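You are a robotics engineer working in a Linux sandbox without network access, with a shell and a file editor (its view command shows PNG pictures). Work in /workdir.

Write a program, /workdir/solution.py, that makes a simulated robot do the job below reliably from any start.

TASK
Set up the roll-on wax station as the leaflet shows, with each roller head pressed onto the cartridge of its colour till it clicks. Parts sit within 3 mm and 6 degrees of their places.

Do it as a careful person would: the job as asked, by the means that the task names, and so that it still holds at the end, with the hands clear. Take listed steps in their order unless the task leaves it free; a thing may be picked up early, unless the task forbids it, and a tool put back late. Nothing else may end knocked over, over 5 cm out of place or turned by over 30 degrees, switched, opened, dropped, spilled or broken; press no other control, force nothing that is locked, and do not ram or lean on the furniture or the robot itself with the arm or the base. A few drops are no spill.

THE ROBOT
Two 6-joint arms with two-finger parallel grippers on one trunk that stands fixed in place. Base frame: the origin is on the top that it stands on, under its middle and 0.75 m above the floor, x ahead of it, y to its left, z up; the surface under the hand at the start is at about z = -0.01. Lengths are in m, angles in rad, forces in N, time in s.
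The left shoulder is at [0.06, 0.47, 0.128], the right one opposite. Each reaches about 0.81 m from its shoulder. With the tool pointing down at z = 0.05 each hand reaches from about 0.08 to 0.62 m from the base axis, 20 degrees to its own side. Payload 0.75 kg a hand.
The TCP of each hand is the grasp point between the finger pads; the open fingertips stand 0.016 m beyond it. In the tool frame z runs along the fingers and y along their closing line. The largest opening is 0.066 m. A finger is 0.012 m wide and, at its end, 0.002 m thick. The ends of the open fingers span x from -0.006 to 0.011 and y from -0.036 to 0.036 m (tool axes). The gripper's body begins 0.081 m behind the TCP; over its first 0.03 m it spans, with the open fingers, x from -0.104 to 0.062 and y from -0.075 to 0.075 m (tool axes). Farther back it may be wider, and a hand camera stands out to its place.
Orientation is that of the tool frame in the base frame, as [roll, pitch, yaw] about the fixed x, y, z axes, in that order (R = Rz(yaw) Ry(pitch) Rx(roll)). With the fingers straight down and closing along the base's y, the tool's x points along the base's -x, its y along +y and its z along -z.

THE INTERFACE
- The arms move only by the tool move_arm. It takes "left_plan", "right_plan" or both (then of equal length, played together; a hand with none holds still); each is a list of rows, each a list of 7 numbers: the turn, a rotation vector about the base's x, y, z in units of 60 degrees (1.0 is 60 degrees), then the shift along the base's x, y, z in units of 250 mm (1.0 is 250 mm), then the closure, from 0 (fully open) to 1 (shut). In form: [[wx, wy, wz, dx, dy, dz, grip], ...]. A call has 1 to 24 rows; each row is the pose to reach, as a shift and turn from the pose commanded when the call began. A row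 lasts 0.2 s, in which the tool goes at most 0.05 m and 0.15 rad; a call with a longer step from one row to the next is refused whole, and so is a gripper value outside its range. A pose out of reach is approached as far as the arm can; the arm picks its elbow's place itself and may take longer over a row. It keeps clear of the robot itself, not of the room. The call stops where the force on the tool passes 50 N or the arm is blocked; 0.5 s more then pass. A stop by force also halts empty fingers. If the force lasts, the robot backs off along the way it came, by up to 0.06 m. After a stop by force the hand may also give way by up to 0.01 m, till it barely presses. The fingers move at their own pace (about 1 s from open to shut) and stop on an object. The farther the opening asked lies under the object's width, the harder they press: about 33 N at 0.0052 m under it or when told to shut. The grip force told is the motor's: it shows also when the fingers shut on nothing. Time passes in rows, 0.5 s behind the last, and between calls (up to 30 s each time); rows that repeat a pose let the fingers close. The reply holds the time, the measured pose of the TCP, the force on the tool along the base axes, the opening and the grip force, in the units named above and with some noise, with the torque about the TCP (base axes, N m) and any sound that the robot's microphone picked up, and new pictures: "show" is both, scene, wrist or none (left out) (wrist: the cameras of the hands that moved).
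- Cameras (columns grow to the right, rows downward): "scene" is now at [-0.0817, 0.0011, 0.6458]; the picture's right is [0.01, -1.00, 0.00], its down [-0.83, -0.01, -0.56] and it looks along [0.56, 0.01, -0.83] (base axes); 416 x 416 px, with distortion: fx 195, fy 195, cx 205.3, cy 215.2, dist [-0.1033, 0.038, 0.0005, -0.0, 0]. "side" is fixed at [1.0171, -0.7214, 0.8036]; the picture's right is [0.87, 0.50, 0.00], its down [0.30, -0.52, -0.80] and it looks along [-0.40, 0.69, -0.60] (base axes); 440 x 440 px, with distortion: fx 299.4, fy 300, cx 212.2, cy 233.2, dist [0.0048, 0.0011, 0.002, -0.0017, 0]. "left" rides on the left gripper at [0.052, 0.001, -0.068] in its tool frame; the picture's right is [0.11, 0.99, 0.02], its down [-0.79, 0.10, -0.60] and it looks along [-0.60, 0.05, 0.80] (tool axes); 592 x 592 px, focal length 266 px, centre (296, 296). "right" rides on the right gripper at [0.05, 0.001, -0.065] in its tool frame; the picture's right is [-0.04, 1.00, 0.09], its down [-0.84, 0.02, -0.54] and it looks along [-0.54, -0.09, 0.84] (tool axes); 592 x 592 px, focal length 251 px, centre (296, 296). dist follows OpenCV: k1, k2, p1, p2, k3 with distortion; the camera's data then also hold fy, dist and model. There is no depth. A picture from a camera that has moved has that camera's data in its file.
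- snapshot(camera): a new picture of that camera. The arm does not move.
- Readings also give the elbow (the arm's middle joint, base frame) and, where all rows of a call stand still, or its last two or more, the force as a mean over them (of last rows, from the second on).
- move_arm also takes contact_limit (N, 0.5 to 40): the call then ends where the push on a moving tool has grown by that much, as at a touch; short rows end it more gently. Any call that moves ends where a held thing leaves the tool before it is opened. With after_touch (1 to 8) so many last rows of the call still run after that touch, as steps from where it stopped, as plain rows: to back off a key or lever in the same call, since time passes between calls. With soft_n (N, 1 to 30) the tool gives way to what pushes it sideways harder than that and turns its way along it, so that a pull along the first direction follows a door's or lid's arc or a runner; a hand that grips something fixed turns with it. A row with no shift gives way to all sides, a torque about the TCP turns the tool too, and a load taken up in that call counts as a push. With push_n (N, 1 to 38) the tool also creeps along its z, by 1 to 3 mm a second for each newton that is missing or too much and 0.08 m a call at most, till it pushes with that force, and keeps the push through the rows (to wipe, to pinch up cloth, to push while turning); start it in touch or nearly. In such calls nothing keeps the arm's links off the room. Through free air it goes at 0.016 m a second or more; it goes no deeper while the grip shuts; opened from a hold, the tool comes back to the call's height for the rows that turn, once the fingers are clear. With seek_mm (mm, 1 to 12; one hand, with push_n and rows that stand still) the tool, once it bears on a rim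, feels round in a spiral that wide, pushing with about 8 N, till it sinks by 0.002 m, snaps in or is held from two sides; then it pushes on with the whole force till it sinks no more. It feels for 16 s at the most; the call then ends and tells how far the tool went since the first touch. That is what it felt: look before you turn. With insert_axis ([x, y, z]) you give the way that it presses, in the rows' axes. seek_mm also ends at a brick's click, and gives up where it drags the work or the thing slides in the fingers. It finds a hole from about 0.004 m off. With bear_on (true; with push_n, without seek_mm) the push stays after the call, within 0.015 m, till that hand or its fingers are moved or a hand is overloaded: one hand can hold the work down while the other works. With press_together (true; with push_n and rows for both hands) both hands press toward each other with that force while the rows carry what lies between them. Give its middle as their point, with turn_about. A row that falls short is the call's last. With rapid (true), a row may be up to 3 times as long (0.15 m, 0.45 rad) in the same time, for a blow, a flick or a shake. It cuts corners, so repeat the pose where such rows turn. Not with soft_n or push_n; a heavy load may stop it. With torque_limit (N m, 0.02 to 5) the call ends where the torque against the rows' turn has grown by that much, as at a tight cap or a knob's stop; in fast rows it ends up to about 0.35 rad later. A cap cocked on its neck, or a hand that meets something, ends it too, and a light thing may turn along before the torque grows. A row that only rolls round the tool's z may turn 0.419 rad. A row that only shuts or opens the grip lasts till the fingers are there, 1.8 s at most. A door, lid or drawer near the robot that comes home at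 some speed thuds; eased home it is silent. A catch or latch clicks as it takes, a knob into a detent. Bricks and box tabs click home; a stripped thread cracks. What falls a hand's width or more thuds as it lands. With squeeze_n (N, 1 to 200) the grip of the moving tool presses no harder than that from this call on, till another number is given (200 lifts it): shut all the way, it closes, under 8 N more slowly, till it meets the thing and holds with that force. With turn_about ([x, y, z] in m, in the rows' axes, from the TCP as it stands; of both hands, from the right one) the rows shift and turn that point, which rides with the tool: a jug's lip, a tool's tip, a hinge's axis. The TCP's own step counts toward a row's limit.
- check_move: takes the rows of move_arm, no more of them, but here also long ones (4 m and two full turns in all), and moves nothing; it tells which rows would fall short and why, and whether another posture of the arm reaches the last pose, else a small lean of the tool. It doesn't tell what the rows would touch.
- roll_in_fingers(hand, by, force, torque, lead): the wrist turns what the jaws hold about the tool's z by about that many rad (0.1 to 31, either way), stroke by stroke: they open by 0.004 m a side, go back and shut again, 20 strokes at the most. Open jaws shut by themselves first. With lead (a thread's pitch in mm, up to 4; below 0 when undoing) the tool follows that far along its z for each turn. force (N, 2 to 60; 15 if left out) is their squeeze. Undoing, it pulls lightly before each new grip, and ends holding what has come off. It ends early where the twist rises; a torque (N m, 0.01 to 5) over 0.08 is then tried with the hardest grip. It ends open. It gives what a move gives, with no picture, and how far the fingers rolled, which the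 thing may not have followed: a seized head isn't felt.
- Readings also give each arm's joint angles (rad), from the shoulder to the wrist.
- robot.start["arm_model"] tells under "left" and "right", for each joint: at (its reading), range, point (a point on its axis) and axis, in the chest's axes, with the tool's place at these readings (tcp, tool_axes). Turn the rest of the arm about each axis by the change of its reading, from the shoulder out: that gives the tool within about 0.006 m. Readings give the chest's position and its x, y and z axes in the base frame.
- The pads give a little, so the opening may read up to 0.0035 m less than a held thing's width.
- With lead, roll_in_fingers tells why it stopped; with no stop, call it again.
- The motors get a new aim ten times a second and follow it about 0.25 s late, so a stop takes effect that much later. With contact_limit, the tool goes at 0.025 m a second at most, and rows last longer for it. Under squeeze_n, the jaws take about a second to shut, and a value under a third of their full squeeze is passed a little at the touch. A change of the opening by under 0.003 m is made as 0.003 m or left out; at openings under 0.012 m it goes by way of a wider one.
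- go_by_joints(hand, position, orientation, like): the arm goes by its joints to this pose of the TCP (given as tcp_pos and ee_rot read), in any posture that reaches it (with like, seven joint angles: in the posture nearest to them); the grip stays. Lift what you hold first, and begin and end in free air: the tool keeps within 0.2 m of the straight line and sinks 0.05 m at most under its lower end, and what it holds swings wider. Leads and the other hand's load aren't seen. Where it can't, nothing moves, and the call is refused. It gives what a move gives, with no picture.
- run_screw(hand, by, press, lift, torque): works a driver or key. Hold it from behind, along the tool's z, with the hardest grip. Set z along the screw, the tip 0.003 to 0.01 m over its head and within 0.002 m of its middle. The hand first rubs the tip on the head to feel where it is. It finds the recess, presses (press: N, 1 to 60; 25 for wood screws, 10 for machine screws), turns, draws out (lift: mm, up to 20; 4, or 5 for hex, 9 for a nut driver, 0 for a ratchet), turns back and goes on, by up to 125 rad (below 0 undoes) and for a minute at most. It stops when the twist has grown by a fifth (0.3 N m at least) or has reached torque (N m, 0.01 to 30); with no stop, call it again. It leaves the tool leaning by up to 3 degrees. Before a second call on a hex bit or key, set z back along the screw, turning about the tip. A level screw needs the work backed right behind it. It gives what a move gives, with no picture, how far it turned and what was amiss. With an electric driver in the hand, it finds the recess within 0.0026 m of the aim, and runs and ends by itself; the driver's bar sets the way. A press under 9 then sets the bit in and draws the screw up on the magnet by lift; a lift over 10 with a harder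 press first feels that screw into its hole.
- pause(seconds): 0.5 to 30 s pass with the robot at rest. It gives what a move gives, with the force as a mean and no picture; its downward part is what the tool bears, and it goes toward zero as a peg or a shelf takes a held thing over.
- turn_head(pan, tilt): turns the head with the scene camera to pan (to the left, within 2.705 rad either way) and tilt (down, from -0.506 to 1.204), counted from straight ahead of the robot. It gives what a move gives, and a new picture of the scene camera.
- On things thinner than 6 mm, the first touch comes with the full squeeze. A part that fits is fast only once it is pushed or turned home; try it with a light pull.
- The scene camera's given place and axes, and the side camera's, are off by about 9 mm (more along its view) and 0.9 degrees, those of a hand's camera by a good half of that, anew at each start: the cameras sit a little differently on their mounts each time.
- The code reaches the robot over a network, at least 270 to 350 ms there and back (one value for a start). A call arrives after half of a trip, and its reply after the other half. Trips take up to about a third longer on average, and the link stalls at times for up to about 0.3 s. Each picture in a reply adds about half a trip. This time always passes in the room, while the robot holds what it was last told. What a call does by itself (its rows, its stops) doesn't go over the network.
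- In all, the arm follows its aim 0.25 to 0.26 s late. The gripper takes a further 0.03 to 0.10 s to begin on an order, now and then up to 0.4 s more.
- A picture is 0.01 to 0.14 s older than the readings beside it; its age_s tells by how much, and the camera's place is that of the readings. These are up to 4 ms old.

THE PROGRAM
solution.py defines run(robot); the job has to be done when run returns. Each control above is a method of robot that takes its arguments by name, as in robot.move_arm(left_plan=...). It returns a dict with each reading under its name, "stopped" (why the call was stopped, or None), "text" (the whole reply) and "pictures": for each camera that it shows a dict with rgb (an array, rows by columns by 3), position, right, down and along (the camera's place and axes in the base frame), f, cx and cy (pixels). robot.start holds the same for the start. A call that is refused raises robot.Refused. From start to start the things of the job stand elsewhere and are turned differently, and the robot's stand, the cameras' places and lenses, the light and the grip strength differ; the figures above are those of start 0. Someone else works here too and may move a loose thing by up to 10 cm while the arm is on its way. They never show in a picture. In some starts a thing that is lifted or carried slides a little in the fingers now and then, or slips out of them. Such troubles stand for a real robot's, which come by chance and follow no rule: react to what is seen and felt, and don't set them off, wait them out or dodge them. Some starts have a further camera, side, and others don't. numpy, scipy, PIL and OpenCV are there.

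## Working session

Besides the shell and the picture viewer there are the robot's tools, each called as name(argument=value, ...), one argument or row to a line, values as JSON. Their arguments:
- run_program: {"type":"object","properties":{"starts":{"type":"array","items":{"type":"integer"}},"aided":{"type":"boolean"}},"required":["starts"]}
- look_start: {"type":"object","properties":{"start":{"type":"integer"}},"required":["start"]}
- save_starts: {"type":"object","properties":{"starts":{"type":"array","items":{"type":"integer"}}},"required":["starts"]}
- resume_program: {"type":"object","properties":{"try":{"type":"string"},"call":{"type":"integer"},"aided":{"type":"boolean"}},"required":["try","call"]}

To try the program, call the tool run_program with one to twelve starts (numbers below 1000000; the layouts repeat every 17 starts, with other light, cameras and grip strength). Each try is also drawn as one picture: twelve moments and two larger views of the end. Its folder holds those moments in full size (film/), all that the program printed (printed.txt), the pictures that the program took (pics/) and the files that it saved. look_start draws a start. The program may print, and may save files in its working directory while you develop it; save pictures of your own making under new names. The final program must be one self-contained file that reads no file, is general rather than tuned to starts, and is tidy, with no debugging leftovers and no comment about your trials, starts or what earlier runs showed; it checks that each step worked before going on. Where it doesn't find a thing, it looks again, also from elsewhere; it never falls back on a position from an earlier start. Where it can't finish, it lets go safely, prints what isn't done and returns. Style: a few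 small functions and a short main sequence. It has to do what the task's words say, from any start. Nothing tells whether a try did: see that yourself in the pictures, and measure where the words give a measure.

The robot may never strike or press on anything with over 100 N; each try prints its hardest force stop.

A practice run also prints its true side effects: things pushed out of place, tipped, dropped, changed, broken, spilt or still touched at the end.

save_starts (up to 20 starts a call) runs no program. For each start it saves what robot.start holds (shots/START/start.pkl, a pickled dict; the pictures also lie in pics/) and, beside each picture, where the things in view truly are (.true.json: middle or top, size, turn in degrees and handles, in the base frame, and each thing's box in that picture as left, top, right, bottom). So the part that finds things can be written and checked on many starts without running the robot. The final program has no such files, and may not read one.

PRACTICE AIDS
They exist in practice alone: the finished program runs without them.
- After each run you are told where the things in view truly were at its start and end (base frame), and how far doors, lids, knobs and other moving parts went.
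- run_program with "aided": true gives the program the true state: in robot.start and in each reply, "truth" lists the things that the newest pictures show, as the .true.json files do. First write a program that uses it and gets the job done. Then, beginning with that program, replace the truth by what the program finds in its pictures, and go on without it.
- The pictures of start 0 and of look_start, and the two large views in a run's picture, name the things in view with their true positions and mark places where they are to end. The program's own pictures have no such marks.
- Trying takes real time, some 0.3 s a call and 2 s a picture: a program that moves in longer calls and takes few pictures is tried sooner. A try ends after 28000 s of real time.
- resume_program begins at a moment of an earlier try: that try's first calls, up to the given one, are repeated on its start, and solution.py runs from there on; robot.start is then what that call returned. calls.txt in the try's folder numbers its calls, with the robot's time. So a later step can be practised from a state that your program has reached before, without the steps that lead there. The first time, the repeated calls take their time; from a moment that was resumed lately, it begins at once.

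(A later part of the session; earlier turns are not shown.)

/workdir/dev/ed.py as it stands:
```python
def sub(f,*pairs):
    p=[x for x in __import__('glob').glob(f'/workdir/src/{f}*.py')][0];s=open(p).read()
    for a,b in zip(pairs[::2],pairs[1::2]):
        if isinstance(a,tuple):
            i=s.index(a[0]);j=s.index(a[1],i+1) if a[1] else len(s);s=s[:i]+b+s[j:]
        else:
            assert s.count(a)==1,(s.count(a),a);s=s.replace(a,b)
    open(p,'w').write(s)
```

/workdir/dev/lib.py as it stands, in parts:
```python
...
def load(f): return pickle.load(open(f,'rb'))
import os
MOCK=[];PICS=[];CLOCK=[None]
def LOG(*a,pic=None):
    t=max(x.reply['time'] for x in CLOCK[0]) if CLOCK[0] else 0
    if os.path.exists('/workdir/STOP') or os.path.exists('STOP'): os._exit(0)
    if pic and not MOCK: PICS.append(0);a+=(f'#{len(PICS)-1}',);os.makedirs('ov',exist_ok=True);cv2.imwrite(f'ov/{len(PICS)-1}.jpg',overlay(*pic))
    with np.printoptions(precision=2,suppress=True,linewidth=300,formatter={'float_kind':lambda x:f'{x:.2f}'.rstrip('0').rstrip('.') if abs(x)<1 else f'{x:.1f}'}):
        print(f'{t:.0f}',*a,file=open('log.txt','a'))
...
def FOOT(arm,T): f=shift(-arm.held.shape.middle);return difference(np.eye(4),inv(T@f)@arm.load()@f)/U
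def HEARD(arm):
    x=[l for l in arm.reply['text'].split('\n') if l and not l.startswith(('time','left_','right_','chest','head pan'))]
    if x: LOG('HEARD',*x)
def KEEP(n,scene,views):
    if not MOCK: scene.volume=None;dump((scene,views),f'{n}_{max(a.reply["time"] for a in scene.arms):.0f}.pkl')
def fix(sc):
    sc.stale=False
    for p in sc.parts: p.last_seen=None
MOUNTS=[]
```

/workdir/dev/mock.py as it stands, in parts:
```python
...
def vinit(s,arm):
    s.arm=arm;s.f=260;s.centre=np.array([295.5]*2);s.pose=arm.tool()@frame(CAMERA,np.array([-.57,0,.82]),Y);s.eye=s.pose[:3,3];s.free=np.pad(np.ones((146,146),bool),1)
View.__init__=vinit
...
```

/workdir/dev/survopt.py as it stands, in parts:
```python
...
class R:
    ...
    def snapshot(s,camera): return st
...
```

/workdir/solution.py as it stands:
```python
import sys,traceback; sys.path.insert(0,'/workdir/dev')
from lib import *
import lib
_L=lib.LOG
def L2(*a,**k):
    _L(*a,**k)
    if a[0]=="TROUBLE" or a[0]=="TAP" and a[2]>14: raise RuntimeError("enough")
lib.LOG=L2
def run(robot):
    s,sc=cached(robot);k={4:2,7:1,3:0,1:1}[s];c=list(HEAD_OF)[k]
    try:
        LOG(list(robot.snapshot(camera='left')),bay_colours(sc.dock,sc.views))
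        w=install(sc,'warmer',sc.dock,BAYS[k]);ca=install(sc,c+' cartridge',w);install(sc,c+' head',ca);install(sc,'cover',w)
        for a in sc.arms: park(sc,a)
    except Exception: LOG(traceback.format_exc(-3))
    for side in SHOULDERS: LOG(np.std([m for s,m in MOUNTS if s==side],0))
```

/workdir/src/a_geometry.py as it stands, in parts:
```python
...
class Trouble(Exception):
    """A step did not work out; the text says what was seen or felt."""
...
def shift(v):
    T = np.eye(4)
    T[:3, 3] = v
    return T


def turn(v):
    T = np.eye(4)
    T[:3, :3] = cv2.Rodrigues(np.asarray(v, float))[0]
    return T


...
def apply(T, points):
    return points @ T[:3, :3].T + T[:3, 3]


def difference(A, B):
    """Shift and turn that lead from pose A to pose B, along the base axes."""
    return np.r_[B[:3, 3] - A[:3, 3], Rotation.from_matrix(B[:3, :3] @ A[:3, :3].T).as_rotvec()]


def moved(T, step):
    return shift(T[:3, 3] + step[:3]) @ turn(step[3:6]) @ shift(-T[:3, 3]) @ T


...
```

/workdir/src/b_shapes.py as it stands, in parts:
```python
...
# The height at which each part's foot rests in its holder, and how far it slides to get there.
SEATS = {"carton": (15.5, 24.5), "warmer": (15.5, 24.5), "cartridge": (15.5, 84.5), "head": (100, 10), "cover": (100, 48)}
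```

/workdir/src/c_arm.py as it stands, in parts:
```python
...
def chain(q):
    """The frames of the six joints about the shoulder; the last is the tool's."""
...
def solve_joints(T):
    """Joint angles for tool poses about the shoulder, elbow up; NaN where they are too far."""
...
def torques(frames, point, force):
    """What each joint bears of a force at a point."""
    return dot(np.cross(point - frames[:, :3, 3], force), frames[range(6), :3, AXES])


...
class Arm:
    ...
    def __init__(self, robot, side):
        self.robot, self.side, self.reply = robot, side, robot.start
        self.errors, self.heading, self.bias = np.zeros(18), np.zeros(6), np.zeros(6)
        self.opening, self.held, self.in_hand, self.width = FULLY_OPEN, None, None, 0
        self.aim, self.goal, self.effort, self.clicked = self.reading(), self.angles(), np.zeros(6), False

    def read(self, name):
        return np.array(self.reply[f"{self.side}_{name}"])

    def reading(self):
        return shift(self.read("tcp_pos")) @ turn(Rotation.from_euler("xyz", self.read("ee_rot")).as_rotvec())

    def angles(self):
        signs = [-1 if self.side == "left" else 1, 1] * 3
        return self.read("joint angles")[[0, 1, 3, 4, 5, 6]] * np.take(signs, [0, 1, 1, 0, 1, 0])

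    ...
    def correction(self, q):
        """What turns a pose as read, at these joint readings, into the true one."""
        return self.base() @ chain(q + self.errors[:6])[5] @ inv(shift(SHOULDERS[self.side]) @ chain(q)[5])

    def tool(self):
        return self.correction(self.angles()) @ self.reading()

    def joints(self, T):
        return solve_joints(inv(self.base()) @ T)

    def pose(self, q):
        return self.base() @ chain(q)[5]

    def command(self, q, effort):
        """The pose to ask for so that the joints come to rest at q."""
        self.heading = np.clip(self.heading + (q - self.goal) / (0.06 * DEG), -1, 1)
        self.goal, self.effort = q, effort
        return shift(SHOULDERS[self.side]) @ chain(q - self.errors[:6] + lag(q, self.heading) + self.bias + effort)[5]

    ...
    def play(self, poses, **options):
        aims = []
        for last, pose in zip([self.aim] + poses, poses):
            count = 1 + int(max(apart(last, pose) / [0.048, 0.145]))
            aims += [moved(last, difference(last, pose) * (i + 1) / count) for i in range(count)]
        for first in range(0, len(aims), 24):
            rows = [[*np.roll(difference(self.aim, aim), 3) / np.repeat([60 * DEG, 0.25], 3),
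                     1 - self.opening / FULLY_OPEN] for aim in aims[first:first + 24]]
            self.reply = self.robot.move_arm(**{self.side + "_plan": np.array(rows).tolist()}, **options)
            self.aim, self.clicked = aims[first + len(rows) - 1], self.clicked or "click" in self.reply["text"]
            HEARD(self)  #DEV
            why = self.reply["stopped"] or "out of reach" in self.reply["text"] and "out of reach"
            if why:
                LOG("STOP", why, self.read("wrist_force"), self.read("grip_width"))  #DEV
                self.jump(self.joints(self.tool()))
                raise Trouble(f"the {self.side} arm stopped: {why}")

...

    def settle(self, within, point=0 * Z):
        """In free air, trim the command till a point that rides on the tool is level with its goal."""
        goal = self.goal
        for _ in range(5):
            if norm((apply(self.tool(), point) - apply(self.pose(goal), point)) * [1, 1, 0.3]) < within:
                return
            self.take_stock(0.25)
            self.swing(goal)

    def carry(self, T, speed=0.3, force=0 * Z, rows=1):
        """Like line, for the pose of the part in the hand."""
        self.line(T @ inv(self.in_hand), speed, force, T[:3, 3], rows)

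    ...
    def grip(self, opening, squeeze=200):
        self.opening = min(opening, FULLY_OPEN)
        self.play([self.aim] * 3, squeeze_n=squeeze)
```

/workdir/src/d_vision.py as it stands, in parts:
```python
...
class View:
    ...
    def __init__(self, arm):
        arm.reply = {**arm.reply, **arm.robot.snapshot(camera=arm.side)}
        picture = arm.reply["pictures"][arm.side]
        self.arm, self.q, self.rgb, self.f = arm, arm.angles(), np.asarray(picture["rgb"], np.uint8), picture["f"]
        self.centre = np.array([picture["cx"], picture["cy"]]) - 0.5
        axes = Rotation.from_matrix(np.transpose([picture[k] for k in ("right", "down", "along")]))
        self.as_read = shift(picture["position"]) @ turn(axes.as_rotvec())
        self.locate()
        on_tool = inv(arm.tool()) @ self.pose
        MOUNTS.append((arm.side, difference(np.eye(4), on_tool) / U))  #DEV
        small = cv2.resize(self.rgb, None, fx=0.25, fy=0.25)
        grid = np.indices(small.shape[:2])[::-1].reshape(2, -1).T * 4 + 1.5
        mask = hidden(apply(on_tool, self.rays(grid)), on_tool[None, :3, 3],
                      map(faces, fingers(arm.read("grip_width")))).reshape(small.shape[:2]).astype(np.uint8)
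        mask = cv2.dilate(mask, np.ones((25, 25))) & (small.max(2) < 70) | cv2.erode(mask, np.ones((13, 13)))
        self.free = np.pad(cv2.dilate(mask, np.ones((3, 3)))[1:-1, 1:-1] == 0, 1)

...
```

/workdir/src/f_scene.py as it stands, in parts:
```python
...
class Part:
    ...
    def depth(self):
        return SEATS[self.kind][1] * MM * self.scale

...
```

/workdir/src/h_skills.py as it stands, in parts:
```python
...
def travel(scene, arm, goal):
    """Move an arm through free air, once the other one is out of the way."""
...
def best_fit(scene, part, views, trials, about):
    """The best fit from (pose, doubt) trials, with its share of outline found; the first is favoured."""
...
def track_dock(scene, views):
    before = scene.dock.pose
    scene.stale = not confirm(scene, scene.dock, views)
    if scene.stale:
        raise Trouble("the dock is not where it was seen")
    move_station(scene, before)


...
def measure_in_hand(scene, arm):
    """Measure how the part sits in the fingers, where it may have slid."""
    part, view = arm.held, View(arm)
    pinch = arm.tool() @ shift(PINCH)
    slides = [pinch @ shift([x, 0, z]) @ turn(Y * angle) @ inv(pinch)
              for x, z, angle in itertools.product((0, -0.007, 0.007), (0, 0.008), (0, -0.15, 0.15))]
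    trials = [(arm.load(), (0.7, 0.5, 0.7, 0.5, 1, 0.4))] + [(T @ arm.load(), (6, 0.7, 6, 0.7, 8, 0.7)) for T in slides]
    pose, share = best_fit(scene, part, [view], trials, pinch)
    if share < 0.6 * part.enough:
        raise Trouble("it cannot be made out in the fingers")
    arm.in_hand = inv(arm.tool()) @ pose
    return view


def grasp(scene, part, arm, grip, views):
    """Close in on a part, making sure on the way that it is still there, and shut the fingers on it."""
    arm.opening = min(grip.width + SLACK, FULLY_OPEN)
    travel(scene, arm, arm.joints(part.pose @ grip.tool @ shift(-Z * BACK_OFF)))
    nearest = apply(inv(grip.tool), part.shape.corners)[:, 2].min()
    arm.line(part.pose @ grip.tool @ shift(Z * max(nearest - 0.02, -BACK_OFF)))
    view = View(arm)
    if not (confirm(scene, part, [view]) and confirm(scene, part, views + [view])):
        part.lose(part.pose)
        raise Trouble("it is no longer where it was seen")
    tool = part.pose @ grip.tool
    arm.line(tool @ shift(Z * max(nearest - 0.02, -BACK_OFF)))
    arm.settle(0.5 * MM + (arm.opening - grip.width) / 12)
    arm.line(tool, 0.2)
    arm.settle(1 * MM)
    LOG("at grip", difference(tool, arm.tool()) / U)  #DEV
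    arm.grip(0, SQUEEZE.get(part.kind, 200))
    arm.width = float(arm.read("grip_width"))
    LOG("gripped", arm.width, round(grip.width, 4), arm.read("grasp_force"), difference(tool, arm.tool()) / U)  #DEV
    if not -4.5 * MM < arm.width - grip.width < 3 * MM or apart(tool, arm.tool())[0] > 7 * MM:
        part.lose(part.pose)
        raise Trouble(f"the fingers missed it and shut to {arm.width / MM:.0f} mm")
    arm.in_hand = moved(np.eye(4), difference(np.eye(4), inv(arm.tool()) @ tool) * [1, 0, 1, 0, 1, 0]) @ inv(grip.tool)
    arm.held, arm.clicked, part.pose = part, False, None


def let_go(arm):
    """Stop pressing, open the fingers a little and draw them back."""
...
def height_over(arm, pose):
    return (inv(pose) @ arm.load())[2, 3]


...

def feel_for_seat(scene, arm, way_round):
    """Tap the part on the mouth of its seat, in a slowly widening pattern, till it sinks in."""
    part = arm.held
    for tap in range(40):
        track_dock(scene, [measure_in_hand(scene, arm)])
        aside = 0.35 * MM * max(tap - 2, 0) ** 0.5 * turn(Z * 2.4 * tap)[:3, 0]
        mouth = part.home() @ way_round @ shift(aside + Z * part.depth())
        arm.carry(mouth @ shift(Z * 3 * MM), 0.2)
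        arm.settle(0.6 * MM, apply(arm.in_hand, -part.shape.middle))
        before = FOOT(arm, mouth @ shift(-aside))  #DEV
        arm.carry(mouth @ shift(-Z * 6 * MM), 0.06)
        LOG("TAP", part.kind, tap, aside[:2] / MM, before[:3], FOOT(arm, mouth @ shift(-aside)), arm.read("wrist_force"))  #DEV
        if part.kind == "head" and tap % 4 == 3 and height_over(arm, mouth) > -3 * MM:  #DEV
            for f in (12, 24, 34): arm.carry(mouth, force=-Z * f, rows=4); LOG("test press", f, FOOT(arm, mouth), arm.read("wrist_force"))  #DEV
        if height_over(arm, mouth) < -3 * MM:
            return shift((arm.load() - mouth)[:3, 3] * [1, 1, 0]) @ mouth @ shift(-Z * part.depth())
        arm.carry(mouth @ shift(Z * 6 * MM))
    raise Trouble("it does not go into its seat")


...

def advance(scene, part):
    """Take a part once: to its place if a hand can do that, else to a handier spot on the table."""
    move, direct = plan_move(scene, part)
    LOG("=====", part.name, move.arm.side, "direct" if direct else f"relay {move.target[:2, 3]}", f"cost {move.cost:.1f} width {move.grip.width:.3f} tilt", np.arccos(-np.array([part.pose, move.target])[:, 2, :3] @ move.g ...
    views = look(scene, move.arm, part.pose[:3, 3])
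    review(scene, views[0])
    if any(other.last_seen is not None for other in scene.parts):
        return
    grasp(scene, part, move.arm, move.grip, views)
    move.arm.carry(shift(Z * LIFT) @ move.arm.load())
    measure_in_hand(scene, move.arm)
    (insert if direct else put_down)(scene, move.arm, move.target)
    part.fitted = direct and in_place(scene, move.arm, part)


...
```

```bash
cd /workdir && cut -c1-200 runs/012_start7/log.txt | head -100; grep -v "  fit" runs/012_start4/log.txt | cut -c1-200 | tail -n +3
```

```text
5 dots {'yellow': array([17,  0,  0]), 'pink': array([ 0, 19,  0]), 'green': array([ 0,  0, 18])}
5 ['stopped', 'text', 'taken', 'pictures'] ('yellow', 'pink', 'green')
5 ===== warmer left direct cost 1.0 width 0.037 tilt [17.9 18.0]
9 HEARD left joints allow a turn about the tool's z of: [2.269, -3.665]
15 HEARD left joints allow a turn about the tool's z of: [4.712, -1.222]
17 HEARD left joints allow a turn about the tool's z of: [4.712, -1.222]
17   fit warmer [0.09 0.25 0.03 0 -0.02 0.09] 0.91 0.91 [68] #0
17   fit warmer [-0.19 -0.07 0.02 0.02 0 0.08] 0.94 0.94 [86 68] #1
19 HEARD left joints allow a turn about the tool's z of: [4.712, -1.222]
21 HEARD left joints allow a turn about the tool's z of: [4.712, -1.222]
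22 HEARD left joints allow a turn about the tool's z of: [4.712, -1.222]
24 HEARD left joints allow a turn about the tool's z of: [4.712, -1.222]
24 at grip [0.29 0.2 -0.72 0.09 -0.09 0.09]
25 HEARD left joints allow a turn about the tool's z of: [4.712, -1.222]
25 gripped 0.0368 0.0374 32.5 [0.19 0.2 -0.62 0.09 -0.09 0.09]
28 HEARD left joints allow a turn about the tool's z of: [4.712, -1.222]
28   fit warmer [-0.4 0.01 -0.36 0.11 -0.15 0.09] 0.90 0.90 [67] #2
34 HEARD left joints allow a turn about the tool's z of: [2.967, -3.142]
37 HEARD left joints allow a turn about the tool's z of: [2.443, -3.665]
37   fit warmer [0.36 -0.15 0.11 -0.03 0.16 0.09] 0.92 0.92 [64] #3
37   fit dock [-0.25 -0 -0 -0 -0.01 0.09] 0.93 0.93 [46] #4
40 HEARD left joints allow a turn about the tool's z of: [2.443, -3.665]
41 HEARD left joints allow a turn about the tool's z of: [2.443, -3.665]
42 HEARD left joints allow a turn about the tool's z of: [2.443, -3.665]
44 HEARD left joints allow a turn about the tool's z of: [2.443, -3.665]
45 HEARD left joints allow a turn about the tool's z of: [2.443, -3.665]
46 HEARD left joints allow a turn about the tool's z of: [2.443, -3.665]
49 HEARD left joints allow a turn about the tool's z of: [2.443, -3.665]
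49 TAP warmer 0 [0 0] [-0.63 1.1 2.8] [-0.41 0.72 -1.5 -0.14 -0.25 0.31] [3.4 -5.0 0.2]
50 HEARD left joints allow a turn about the tool's z of: [2.443, -3.665]
50   fit warmer [-0.04 -0.07 -0.32 0.06 0.01 0.02] 0.91 0.91 [64] #5
50   fit dock [0.05 -0 0.03 0 -0.01 -0] 0.93 0.93 [43] #6
52 HEARD left joints allow a turn about the tool's z of: [2.443, -3.665]
53 HEARD left joints allow a turn about the tool's z of: [2.443, -3.665]
54 HEARD left joints allow a turn about the tool's z of: [2.443, -3.665]
57 HEARD left joints allow a turn about the tool's z of: [2.443, -3.665]
57 TAP warmer 1 [-0 0] [-0.38 0.06 2.2] [0.11 0.4 -6.5 -0 0.05 -0.06] [3.0 -2.8 0.2]
59 HEARD left joints allow a turn about the tool's z of: [2.269, -3.665]
60 HEARD left joints allow a turn about the tool's z of: [2.269, -3.665]
60 push 3 [0.37 -0.08 0.84 -0 -0.18 -0.27] [-2.9 2.8 6.0]
62 HEARD left joints allow a turn about the tool's z of: [2.269, -3.665]
63 HEARD left joints allow a turn about the tool's z of: [2.269, -3.665]
65 HEARD left joints allow a turn about the tool's z of: [2.269, -3.665]
67 HEARD left joints allow a turn about the tool's z of: [2.269, -3.665]
69 HEARD left joints allow a turn about the tool's z of: [2.269, -3.665]
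73 HEARD left joints allow a turn about the tool's z of: [3.491, -2.443]
73   fit dock [-0.01 -0.07 -0.07 0.01 0.01 -0.02] 0.93 0.93 [78 74] #7
73   fit warmer [0.61 0.39 0.57 0.06 -0.07 -0.39] 0.93 0.93 [42 72] #8
73 IN PLACE warmer [0.67 0.44 0.57 0.06 -0.07 -0.39]
73 ===== pink cartridge right direct cost 2.1 width 0.024 tilt [11.9 12.0]
80 HEARD left joints allow a turn about the tool's z of: [2.967, -3.142]
81 HEARD left joints allow a turn about the tool's z of: [2.793, -3.142]
84 HEARD right joints allow a turn about the tool's z of: [3.84, -2.094]
87 HEARD right joints allow a turn about the tool's z of: [3.491, -2.443]
88 HEARD right joints allow a turn about the tool's z of: [3.491, -2.443]
88   fit pink cartridge [0.08 -0.25 -0.05 0.01 0.01 -0.08] 0.84 0.84 [50] #9
88   fit pink cartridge [-0.24 -0.03 -0.03 0.01 -0 -0.21] 0.85 0.85 [57 50] #10
90 HEARD right joints allow a turn about the tool's z of: [3.491, -2.443]
93 HEARD right joints allow a turn about the tool's z of: [3.491, -2.443]
93 at grip [-0.09 -0.25 0.76 0.07 -0.01 -0.08]
94 HEARD right joints allow a turn about the tool's z of: [3.491, -2.443]
94 gripped 0.0228 0.0236 33.5 [-0.21 -0.16 -0.65 0.08 0.11 -0.12]
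97 HEARD right joints allow a turn about the tool's z of: [3.491, -2.443]
97   fit pink cartridge [0 -0.05 0.09 0.17 -0.29 -0.01] 0.83 0.83 [26] #11
101 HEARD right joints allow a turn about the tool's z of: [3.665, -2.269]
101   fit pink cartridge [0.09 -0.05 0.03 -0.07 -0.04 -0.04] 0.79 0.79 [29] #12
101   fit dock [0.28 0.3 0.06 -0.01 -0 -0.11] 0.95 0.95 [70] #13
103 HEARD right joints allow a turn about the tool's z of: [3.665, -2.269]
105 HEARD right joints allow a turn about the tool's z of: [3.665, -2.269]
106 HEARD right joints allow a turn about the tool's z of: [3.665, -2.269]
108 HEARD right joints allow a turn about the tool's z of: [3.665, -2.269]
108 TAP cartridge 0 [0 0] [-0.44 -0.09 2.2] [-0.08 -0.17 -5.0 -0.21 -0.2 -0.14] [4.5 7.4 2.6]
113 HEARD right joints allow a turn about the tool's z of: [3.665, -2.269]
114 HEARD right joints allow a turn about the tool's z of: [3.665, -2.269]
114 push 3 [0.58 0.91 0.05 -0.1 -0.08 0.19] [-1.3 -2.3 2.9]
116 HEARD right joints allow a turn about the tool's z of: [3.665, -2.269]
117 HEARD right joints allow a turn about the tool's z of: [3.665, -2.269]
119 HEARD right joints allow a turn about the tool's z of: [3.665, -2.269]
122 HEARD right joints allow a turn about the tool's z of: [3.665, -2.269]
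124 HEARD right joints allow a turn about the tool's z of: [3.316, -2.618]
128 HEARD right joints allow a turn about the tool's z of: [2.443, -3.491]
128   fit dock [-0.14 -0.07 -0.04 -0.08 0 0.01] 0.93 0.93 [94 80] #14
128   fit pink cartridge [-0.46 0.16 -0.27 -0.06 0.01 0.31] 0.74 0.74 [17 15] #15
128 IN PLACE pink cartridge [-0.47 0.1 -0.27 -0.06 0.01 0.31]
128 ===== pink head right direct cost 2.1 width 0.024 tilt [6.0 5.9]
131 HEARD right joints allow a turn about the tool's z of: [2.618, -3.316]
135 HEARD right joints allow a turn about the tool's z of: [3.84, -2.094]
136 HEARD right joints allow a turn about the tool's z of: [3.84, -2.094]
136   fit pink head [0.15 0.11 0.03 -0 0 -0.06] 0.08 0.08 [112] #16
136 TROUBLE pink head it is no longer where it was seen
136 Traceback (most recent call last):
  File "/workdir/src/i_main.py", line 37, in install
    advance(scene, part)
    ~~~~~~~^^^^^^^^^^^^^
  File "/workdir/src/h_skills.py", line 240, in advance
    grasp(scene, part, move.arm, move.grip, views)
    ~~~~~^^^^^^^^^^^^^^^^^^^^^^^^^^^^^^^^^^^^^^^^^
  File "/workdir/src/h_skills.py", line 147, in grasp
    raise Trouble("it is no longer where it was seen")
lib.Trouble: it is no longer where it was seen
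3 ===== warmer left direct cost 1.5 width 0.037 tilt [23.9 23.9]
10 HEARD left joints allow a turn about the tool's z of: [3.142, -2.793]
13 HEARD left joints allow a turn about the tool's z of: [2.269, -3.665]
14 HEARD left joints allow a turn about the tool's z of: [2.269, -3.665]
16 HEARD left joints allow a turn about the tool's z of: [2.269, -3.665]
17 HEARD left joints allow a turn about the tool's z of: [2.269, -3.665]
20 HEARD left joints allow a turn about the tool's z of: [2.269, -3.665]
21 HEARD left joints allow a turn about the tool's z of: [2.269, -3.665]
21 at grip [0.82 0.14 -0.09 -0.13 -0.13 0.04]
23 HEARD left joints allow a turn about the tool's z of: [2.269, -3.665]
23 gripped 0.0361 0.0368 32.7 [0.72 0.13 -0.09 -0.13 -0.13 0.04]
25 HEARD left joints allow a turn about the tool's z of: [2.443, -3.665]
29 HEARD left joints allow a turn about the tool's z of: [2.618, -3.316]
32 HEARD left joints allow a turn about the tool's z of: [2.618, -3.316]
34 HEARD left joints allow a turn about the tool's z of: [2.618, -3.316]
35 HEARD left joints allow a turn about the tool's z of: [2.618, -3.316]
36 HEARD left joints allow a turn about the tool's z of: [2.618, -3.316]
38 HEARD left joints allow a turn about the tool's z of: [2.618, -3.316]
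40 HEARD left joints allow a turn about the tool's z of: [2.618, -3.316]
40 TAP warmer 0 [0 0] [-0.09 0.5 2.9] [-0.13 0.05 -4.3 0.05 -0.07 0.18] [4.0 -8.9 0.6]
42 HEARD left joints allow a turn about the tool's z of: [2.618, -3.316]
43 HEARD left joints allow a turn about the tool's z of: [2.618, -3.316]
43 push 3 [0.85 0.64 0.74 0.14 0.12 0.02] [1.0 0.9 1.5]
45 HEARD left joints allow a turn about the tool's z of: [2.618, -3.316]
46 HEARD left joints allow a turn about the tool's z of: [2.618, -3.316]
48 HEARD left joints allow a turn about the tool's z of: [2.618, -3.316]
51 HEARD left joints allow a turn about the tool's z of: [2.618, -3.316]
53 HEARD left joints allow a turn about the tool's z of: [2.269, -3.665]
60 HEARD left joints allow a turn about the tool's z of: [4.712, -1.396]
62 HEARD left joints allow a turn about the tool's z of: [5.236, -0.698]
62 IN PLACE warmer [-0.31 0.2 0.28 -0.07 -0.02 -0.01]
62 ===== green cartridge right direct cost 1.9 width 0.023 tilt [0.2 0.35]
69 HEARD left joints allow a turn about the tool's z of: [3.142, -2.967]
71 HEARD left joints allow a turn about the tool's z of: [2.967, -3.142]
74 HEARD right joints allow a turn about the tool's z of: [2.618, -3.316]
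80 HEARD right joints allow a turn about the tool's z of: [4.014, -1.92]
86 HEARD right joints allow a turn about the tool's z of: [4.887, -1.047]
87 HEARD right joints allow a turn about the tool's z of: [4.887, -1.047]
89 HEARD right joints allow a turn about the tool's z of: [4.887, -1.047]
91 HEARD right joints allow a turn about the tool's z of: [4.887, -1.047]
91 at grip [0.21 0.73 0.37 -0.03 -0.02 0.24]
93 HEARD right joints allow a turn about the tool's z of: [4.887, -1.047]
93 gripped 0.0226 0.0233 33.2 [-0.11 0.85 -0.33 0.06 0.07 0.24]
95 HEARD right joints allow a turn about the tool's z of: [4.887, -1.047]
102 HEARD right joints allow a turn about the tool's z of: [3.142, -2.967]
108 HEARD right joints allow a turn about the tool's z of: [0.698, -5.236]
109 HEARD right joints allow a turn about the tool's z of: [0.698, -5.411]
112 HEARD right joints allow a turn about the tool's z of: [0.698, -5.411]
113 HEARD right joints allow a turn about the tool's z of: [0.698, -5.411]
116 HEARD right joints allow a turn about the tool's z of: [0.698, -5.411]
116 TAP cartridge 0 [0 0] [-0.08 0.18 1.1] [0.07 0.31 -4.1 0.08 0.14 -0] [3.4 3.3 2.4]
121 HEARD right joints allow a turn about the tool's z of: [0.698, -5.411]
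122 HEARD right joints allow a turn about the tool's z of: [0.698, -5.411]
122 push 3 [-1.3 0.97 3.9 0.34 0.63 -0.23] [0.3 1.6 8.6]
124 HEARD right joints allow a turn about the tool's z of: [0.698, -5.411]
124 push 6 [-1.1 0.59 0.32 0.05 0.39 -0.34] [1.7 1.3 9.6]
126 HEARD right joints allow a turn about the tool's z of: [0.698, -5.411]
127 HEARD right joints allow a turn about the tool's z of: [0.698, -5.411]
129 HEARD right joints allow a turn about the tool's z of: [0.698, -5.411]
131 HEARD right joints allow a turn about the tool's z of: [0.698, -5.411]
133 HEARD right joints allow a turn about the tool's z of: [0.524, -5.411]
139 HEARD right joints allow a turn about the tool's z of: [0.349, -5.585]
139 IN PLACE green cartridge [-0.04 0.49 0.17 0.01 0.03 -0.96]
139 ===== green head right direct cost 3.4 width 0.023 tilt [30.1 30.1]
146 HEARD right joints allow a turn about the tool's z of: [1.396, -4.712]
147 HEARD right joints allow a turn about the tool's z of: [1.396, -4.712]
154 HEARD right joints allow a turn about the tool's z of: [3.665, -2.269]
158 HEARD right joints allow a turn about the tool's z of: [5.236, -0.698]
160 HEARD right joints allow a turn about the tool's z of: [5.236, -0.698]
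162 HEARD right joints allow a turn about the tool's z of: [5.236, -0.698]
164 HEARD right joints allow a turn about the tool's z of: [5.236, -0.698]
164 at grip [0.12 0.95 0.14 0.06 0.04 0.23]
166 HEARD right joints allow a turn about the tool's z of: [5.236, -0.698]
166 gripped 0.0224 0.0233 33.2 [-0.76 1.0 -1.2 -0.05 0 0.17]
168 HEARD right joints allow a turn about the tool's z of: [5.236, -0.873]
174 HEARD right joints allow a turn about the tool's z of: [4.189, -1.92]
177 HEARD right joints allow a turn about the tool's z of: [4.189, -1.92]
178 HEARD right joints allow a turn about the tool's z of: [4.189, -1.92]
180 HEARD right joints allow a turn about the tool's z of: [4.189, -1.92]
181 HEARD right joints allow a turn about the tool's z of: [4.189, -1.92]
183 HEARD right joints allow a turn about the tool's z of: [4.189, -1.745]
183 TAP head 0 [0 0] [0.15 -0.35 3.6] [-0.06 -1.0 -2.7 -0.23 -0.32 -0.09] [-0.1 -1.1 4.2]
185 HEARD right joints allow a turn about the tool's z of: [4.189, -1.92]
187 HEARD right joints allow a turn about the tool's z of: [4.189, -1.92]
188 HEARD right joints allow a turn about the tool's z of: [4.189, -1.92]
189 HEARD right joints allow a turn about the tool's z of: [4.189, -1.92]
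192 HEARD right joints allow a turn about the tool's z of: [4.189, -1.745]
192 TAP head 1 [-0 0] [-0.01 -0.32 3.5] [0.13 -0.67 -2.7 0.02 -0.36 -0.19] [-0.8 -0.1 4.7]
193 HEARD right joints allow a turn about the tool's z of: [4.189, -1.92]
195 HEARD right joints allow a turn about the tool's z of: [4.189, -1.92]
196 HEARD right joints allow a turn about the tool's z of: [4.189, -1.92]
198 HEARD right joints allow a turn about the tool's z of: [4.189, -1.92]
199 HEARD right joints allow a turn about the tool's z of: [4.189, -1.92]
200 HEARD right joints allow a turn about the tool's z of: [4.189, -1.92]
202 HEARD right joints allow a turn about the tool's z of: [4.189, -1.745]
202 TAP head 2 [0 -0] [0.47 0.2 3.4] [0.07 -1.5 -2.0 -0.09 -0.49 -0.27] [0.7 0.2 3.7]
204 HEARD right joints allow a turn about the tool's z of: [4.189, -1.92]
206 HEARD right joints allow a turn about the tool's z of: [4.189, -1.92]
207 HEARD right joints allow a turn about the tool's z of: [4.189, -1.92]
210 HEARD right joints allow a turn about the tool's z of: [4.189, -1.745]
210 TAP head 3 [0.21 0.28] [0.35 -0.17 3.6] [0.86 0.52 -2.8 -0.15 -0.18 -0.23] [-0.5 -1.3 3.7]
211 HEARD right joints allow a turn about the tool's z of: [4.189, -1.92]
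211 test press 12 [-2.1 3.9 -3.1 0.7 0.71 0.42] [0.6 1.5 3.1]
213 HEARD right joints allow a turn about the tool's z of: [4.189, -1.92]
213 test press 24 [-2.4 5.3 -4.6 1.1 1.0 0.48] [3.9 5.0 10.7]
215 HEARD right joints allow a turn about the tool's z of: [4.189, -1.92] heard: snap
215 test press 34 [-2.2 5.9 -5.6 1.3 1.0 0.63] [3.0 4.7 18.1]
217 HEARD right joints allow a turn about the tool's z of: [4.189, -1.745]
218 HEARD right joints allow a turn about the tool's z of: [4.189, -1.745]
218 push 6 [0.17 -0.12 4.3 -0.62 -0.46 0.12] [3.3 2.0 7.0]
220 HEARD right joints allow a turn about the tool's z of: [4.189, -1.745]
220 push 12 [-0.59 -0.08 4.2 -0.64 -0.34 0.12] [4.8 4.2 11.5]
222 HEARD right joints allow a turn about the tool's z of: [4.189, -1.745]
222 push 18 [-0.82 0.48 4.1 -0.59 -0.34 0.26] [4.8 3.7 15.2]
224 HEARD right joints allow a turn about the tool's z of: [4.189, -1.745]
224 push 24 [-1.2 1.1 3.9 -0.4 -0.22 0.38] [4.4 4.9 19.5]
225 HEARD right joints allow a turn about the tool's z of: [4.189, -1.745]
225 push 30 [-1.3 1.5 3.8 -0.3 -0.2 0.44] [4.6 6.2 23.1]
227 HEARD right joints allow a turn about the tool's z of: [4.189, -1.745]
227 push 35 [-1.5 2.2 3.6 -0.16 -0.17 0.41] [5.3 8.6 26.0]
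229 HEARD right joints allow a turn about the tool's z of: [4.189, -1.745]
229 push 40 [-1.5 2.9 3.5 -0.05 -0.17 0.76] [6.2 9.5 29.4]
231 HEARD right joints allow a turn about the tool's z of: [4.189, -1.745]
231 TROUBLE green head it did not click
231 Traceback (most recent call last):
  File "/workdir/src/h_skills.py", line 243, in advance
    (insert if direct else put_down)(scene, move.arm, move.target)
    ~~~~~~~~~~~~~~~~~~~~~~~~~~~~~~~~^^^^^^^^^^^^^^^^^^^^^^^^^^^^^^
  File "/workdir/src/h_skills.py", line 228, in insert
    push_home(arm, feel_for_seat(scene, arm, way_round))
    ~~~~~~~~~^^^^^^^^^^^^^^^^^^^^^^^^^^^^^^^^^^^^^^^^^^^
  File "/workdir/src/h_skills.py", line 221, in push_home
    raise Trouble("it did not click" if head else f"it sticks {height_over(arm, home) / MM:.0f} mm above its floor")
lib.Trouble: it did not click

During handling of the above exception, another exception occurred:

Traceback (most recent call last):
  File "solution.py", line 13, in run
    w=install(sc,'warmer',sc.dock,BAYS[k]);ca=install(sc,c+' cartridge',w);install(sc,c+' head',ca);install(sc,'cover',w)
                                                                           ~~~~~~~^^^^^^^^^^^^^^^^^
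  File "/workdir/src/i_main.py", line 42, in install
    LOG("TROUBLE", name, trouble)  #DEV
    ~~~^^^^^^^^^^^^^^^^^^^^^^^^^^
  File "solution.py", line 7, in L2
    if a[0]=="TROUBLE" or a[0]=="TAP" and a[2]>14: raise RuntimeError("enough")
                                                   ^^^^^^^^^^^^^^^^^^^^^^^^^^^^
RuntimeError: enough

231 [0.11 0.13 0.1 0.04 0.04 0.03]
231 [0.15 0.17 0.3 0.07 0.05 0.03]
```

```bash
cd /workdir && ls runs/012_start4/film | tail -4; python3 -c "
import cv2,glob,numpy as np
f=cv2.imread('runs/012_start4/film.png');a=f[600:1000,760:1160];b=cv2.imread('runs/012_start7/ov/9.jpg')
s=cv2.imread(sorted(glob.glob('runs/012_start4/ov/*.jpg'),key=lambda x:int(x.split('/')[-1][:-4]))[-2])
cv2.imwrite('v/a.png',np.hstack([cv2.resize(a[80:280,100:300],(500,500),interpolation=cv2.INTER_CUBIC),cv2.resize(s[237:829,296:888],(500,500))]))"
```

```text
08_147s.png
09_178s.png
10_199s.png
11_231s.png
```

View /workdir/v/a.png

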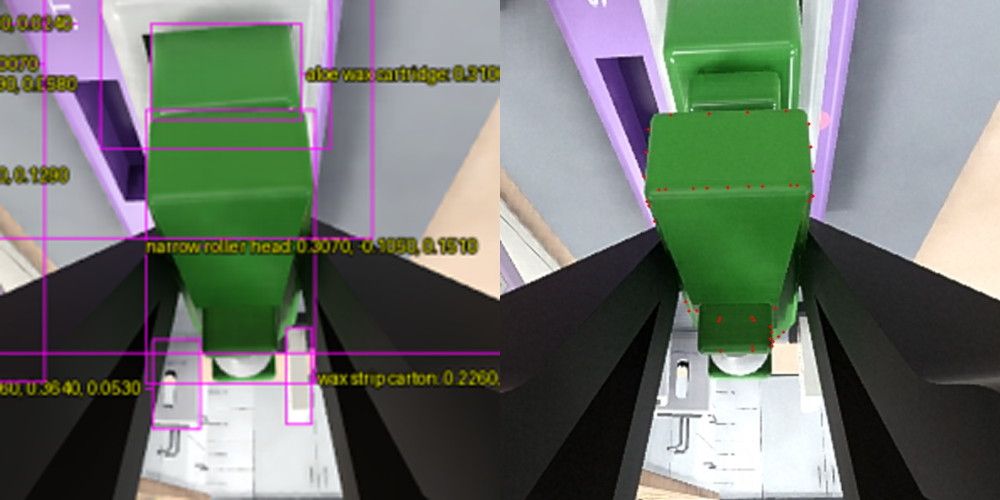

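```bash
cd /workdir/dev && python3 - <<'E'
from ed import sub
sub('b_','"head": (100, 10)','"head": (103, 7)')
sub('c_','(q - self.goal) / (0.06 * DEG)','(q + effort - self.goal - self.effort) / (0.06 * DEG)',
'''            self.aim, self.clicked = aims[first + len(rows) - 1], self.clicked or "click" in self.reply["text"]
''','''            self.aim = aims[first + len(rows) - 1]
            self.clicked |= any(sound in self.reply["text"] for sound in ("click", "snap"))
''','''        for _ in range(5):
            if norm((apply''','''        for _ in range(tries):
            if norm((apply''','def settle(self, within, point=0 * Z):','def settle(self, within, point=0 * Z, tries=3):')
sub('d_','''        arm.reply = {**arm.reply, **arm.robot.snapshot(camera=arm.side)}
        picture = arm.reply["pictures"][arm.side]
''','''        picture = arm.robot.snapshot(camera=arm.side)["pictures"][arm.side]
''',('        on_tool = inv(arm.tool()) @ self.pose','        small ='),'''        arm.mounts.append(difference(np.eye(4), inv(arm.reading()) @ self.as_read))
        self.tool = arm.correction(self.q) @ self.as_read @ inv(moved(np.eye(4), np.median(arm.mounts, 0)))
        on_tool = inv(self.tool) @ self.pose
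''')
sub('c_','self.opening, self.held, self.in_hand, self.width = FULLY_OPEN, None, None, 0','self.opening, self.held, self.in_hand, self.width, self.mounts = FULLY_OPEN, None, None, 0, []')
sub('h_',('    pinch = arm.tool()','    pose, share = best_fit(scene, part, [view], trials, pinch)'),'''    pose, pinch = view.tool @ arm.in_hand, view.tool @ shift(PINCH)
    slides = [pinch @ shift([x, 0, z]) @ turn(Y * angle) @ inv(pinch)
              for x, z, angle in itertools.product((0, -0.007, 0.007), (0, 0.008), (0, -0.15, 0.15))]
    trials = [(pose, (0.7, 0.5, 0.7, 0.5, 1, 0.4))] + [(T @ pose, (6, 0.7, 6, 0.7, 8, 0.7)) for T in slides]
''','arm.in_hand = inv(arm.tool()) @ pose','arm.in_hand = inv(view.tool) @ pose',
'arm.settle(0.5 * MM + (arm.opening - grip.width) / 12)','arm.settle(0.5 * MM + (arm.opening - grip.width) / 12, tries=8)',
('def feel_for_seat','def advance'),'''def tap(arm, mouth):
    """Lower the part lightly onto the mouth of its seat; tell how far it sank in."""
    arm.carry(mouth @ shift(Z * 3 * MM), 0.2)
    arm.settle(0.6 * MM, apply(arm.in_hand, -arm.held.shape.middle))
    arm.carry(mouth @ shift(-Z * 6 * MM), 0.06)
    return -height_over(arm, mouth)


def push_home(arm, home):
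    """Slide the part down to its floor, or press a head ever harder till it clicks; tell if that worked."""
    head = arm.held.kind == "head"
    home = shift((arm.load() - home)[:3, 3] * [1, 1, 0]) @ home
    arm.carry(home, 0.15)
    for force in range(10, 71, 6) if head else (3, 6, 9, 12):
        arm.carry(home, force=-Z * force, rows=3)
        LOG("push", force, FOOT(arm, home), arm.read("wrist_force"), *STIFF(arm))  #DEV
        done = arm.clicked if head else height_over(arm, home) < 1.5 * MM
        if done or norm(arm.read("wrist_force")) > 41:
            break
    arm.carry(home, rows=1 + force // 6)
    return done or head and arm.clicked


def insert(scene, arm, target):
    """Tap the part on its seat, in a slowly widening pattern, till it goes in; then push it home."""
    part, pushes = arm.held, 0
    travel(scene, arm, arm.joints(shift(Z * (part.depth() + 0.028)) @ target @ inv(arm.in_hand)))
    way_round = turn(Z * np.pi * (target[:3, 0] @ part.home()[:3, 0] < 0))
    for count in range(30):
        track_dock(scene, [measure_in_hand(scene, arm)])
        aside = 0.35 * MM * max(count - 2, 0) ** 0.5 * turn(Z * 2.4 * count)[:3, 0]
        mouth = part.home() @ way_round @ shift(aside + Z * part.depth())
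        sunk = tap(arm, mouth)
        LOG("TAP", part.kind, count, aside[:2] / MM, FOOT(arm, mouth @ shift(-aside)), arm.read("wrist_force"))  #DEV
        if sunk > (2 - 0.1 * count if part.kind == "head" else 3) * MM:
            if push_home(arm, part.home() @ way_round):
                return let_go(arm)
            pushes += 1
        arm.carry(mouth @ shift(Z * 6 * MM))
        if pushes == 4:
            break
    raise Trouble("it does not go home" if pushes else "it does not go into its seat")


''')
s=open('lib.py').read()
i=s.index('def HEARD');j=s.index('def KEEP')
s=s[:i]+'''def HEARD(arm):
    x=[l for l in arm.reply['text'].split('\\n') if l and not l.startswith(('time','left_','right_','chest','head pan')) and 'joints allow' not in l]
    if x: LOG('HEARD',*x)
def STIFF(arm):
    if arm.held.kind!='head' or MOCK: return ()
    q=arm.angles();F=chain(q);tau=torques(F,F[5,:3,3],arm.read('wrist_force'))+F[range(6),:3,AXES]@arm.read('moment')
    d=solve_joints(inv(shift(SHOULDERS[arm.side]))@arm.aim)-q-lag(q,np.zeros(6));return ('|',-tau[1:5],(d*STIFFNESS)[1:5])
'''+s[j:]
s=s.replace("    if os.path.exists('/workdir/STOP') or os.path.exists('STOP'): os._exit(0)\n","    if str(a[0]).startswith('TROUBLE'): LIMIT[0]-=1\n    if LIMIT[0]<0 or t>LIMIT[1]: LIMIT[:]=99,1e9;raise RuntimeError(f'dev limit {a}')\n").replace("MOCK=[];","MOCK=[];LIMIT=[5,2000];")
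open('lib.py','w').write(s)
s=open('mock.py').read()
s=s.replace("s.eye=s.pose[:3,3];","s.eye=s.pose[:3,3];s.tool=arm.tool();")
open('mock.py','w').write(s)
E
cat > devsol.py <<'E'
import sys,traceback; sys.path.insert(0,'/workdir/dev')
import lib
def run(robot):
    try: lib.run(robot)
    except Exception: lib.LIMIT[:]=99,1e9;lib.LOG('CRASH',traceback.format_exc(-3));print('dev abort')
E
cp devsol.py ../solution.py; export OMP_NUM_THREADS=1; timeout 250 python3 mock.py 7 2>&1 | uniq | tail
```

```text
7 ok cpu 10 sim 635 moves 13
```

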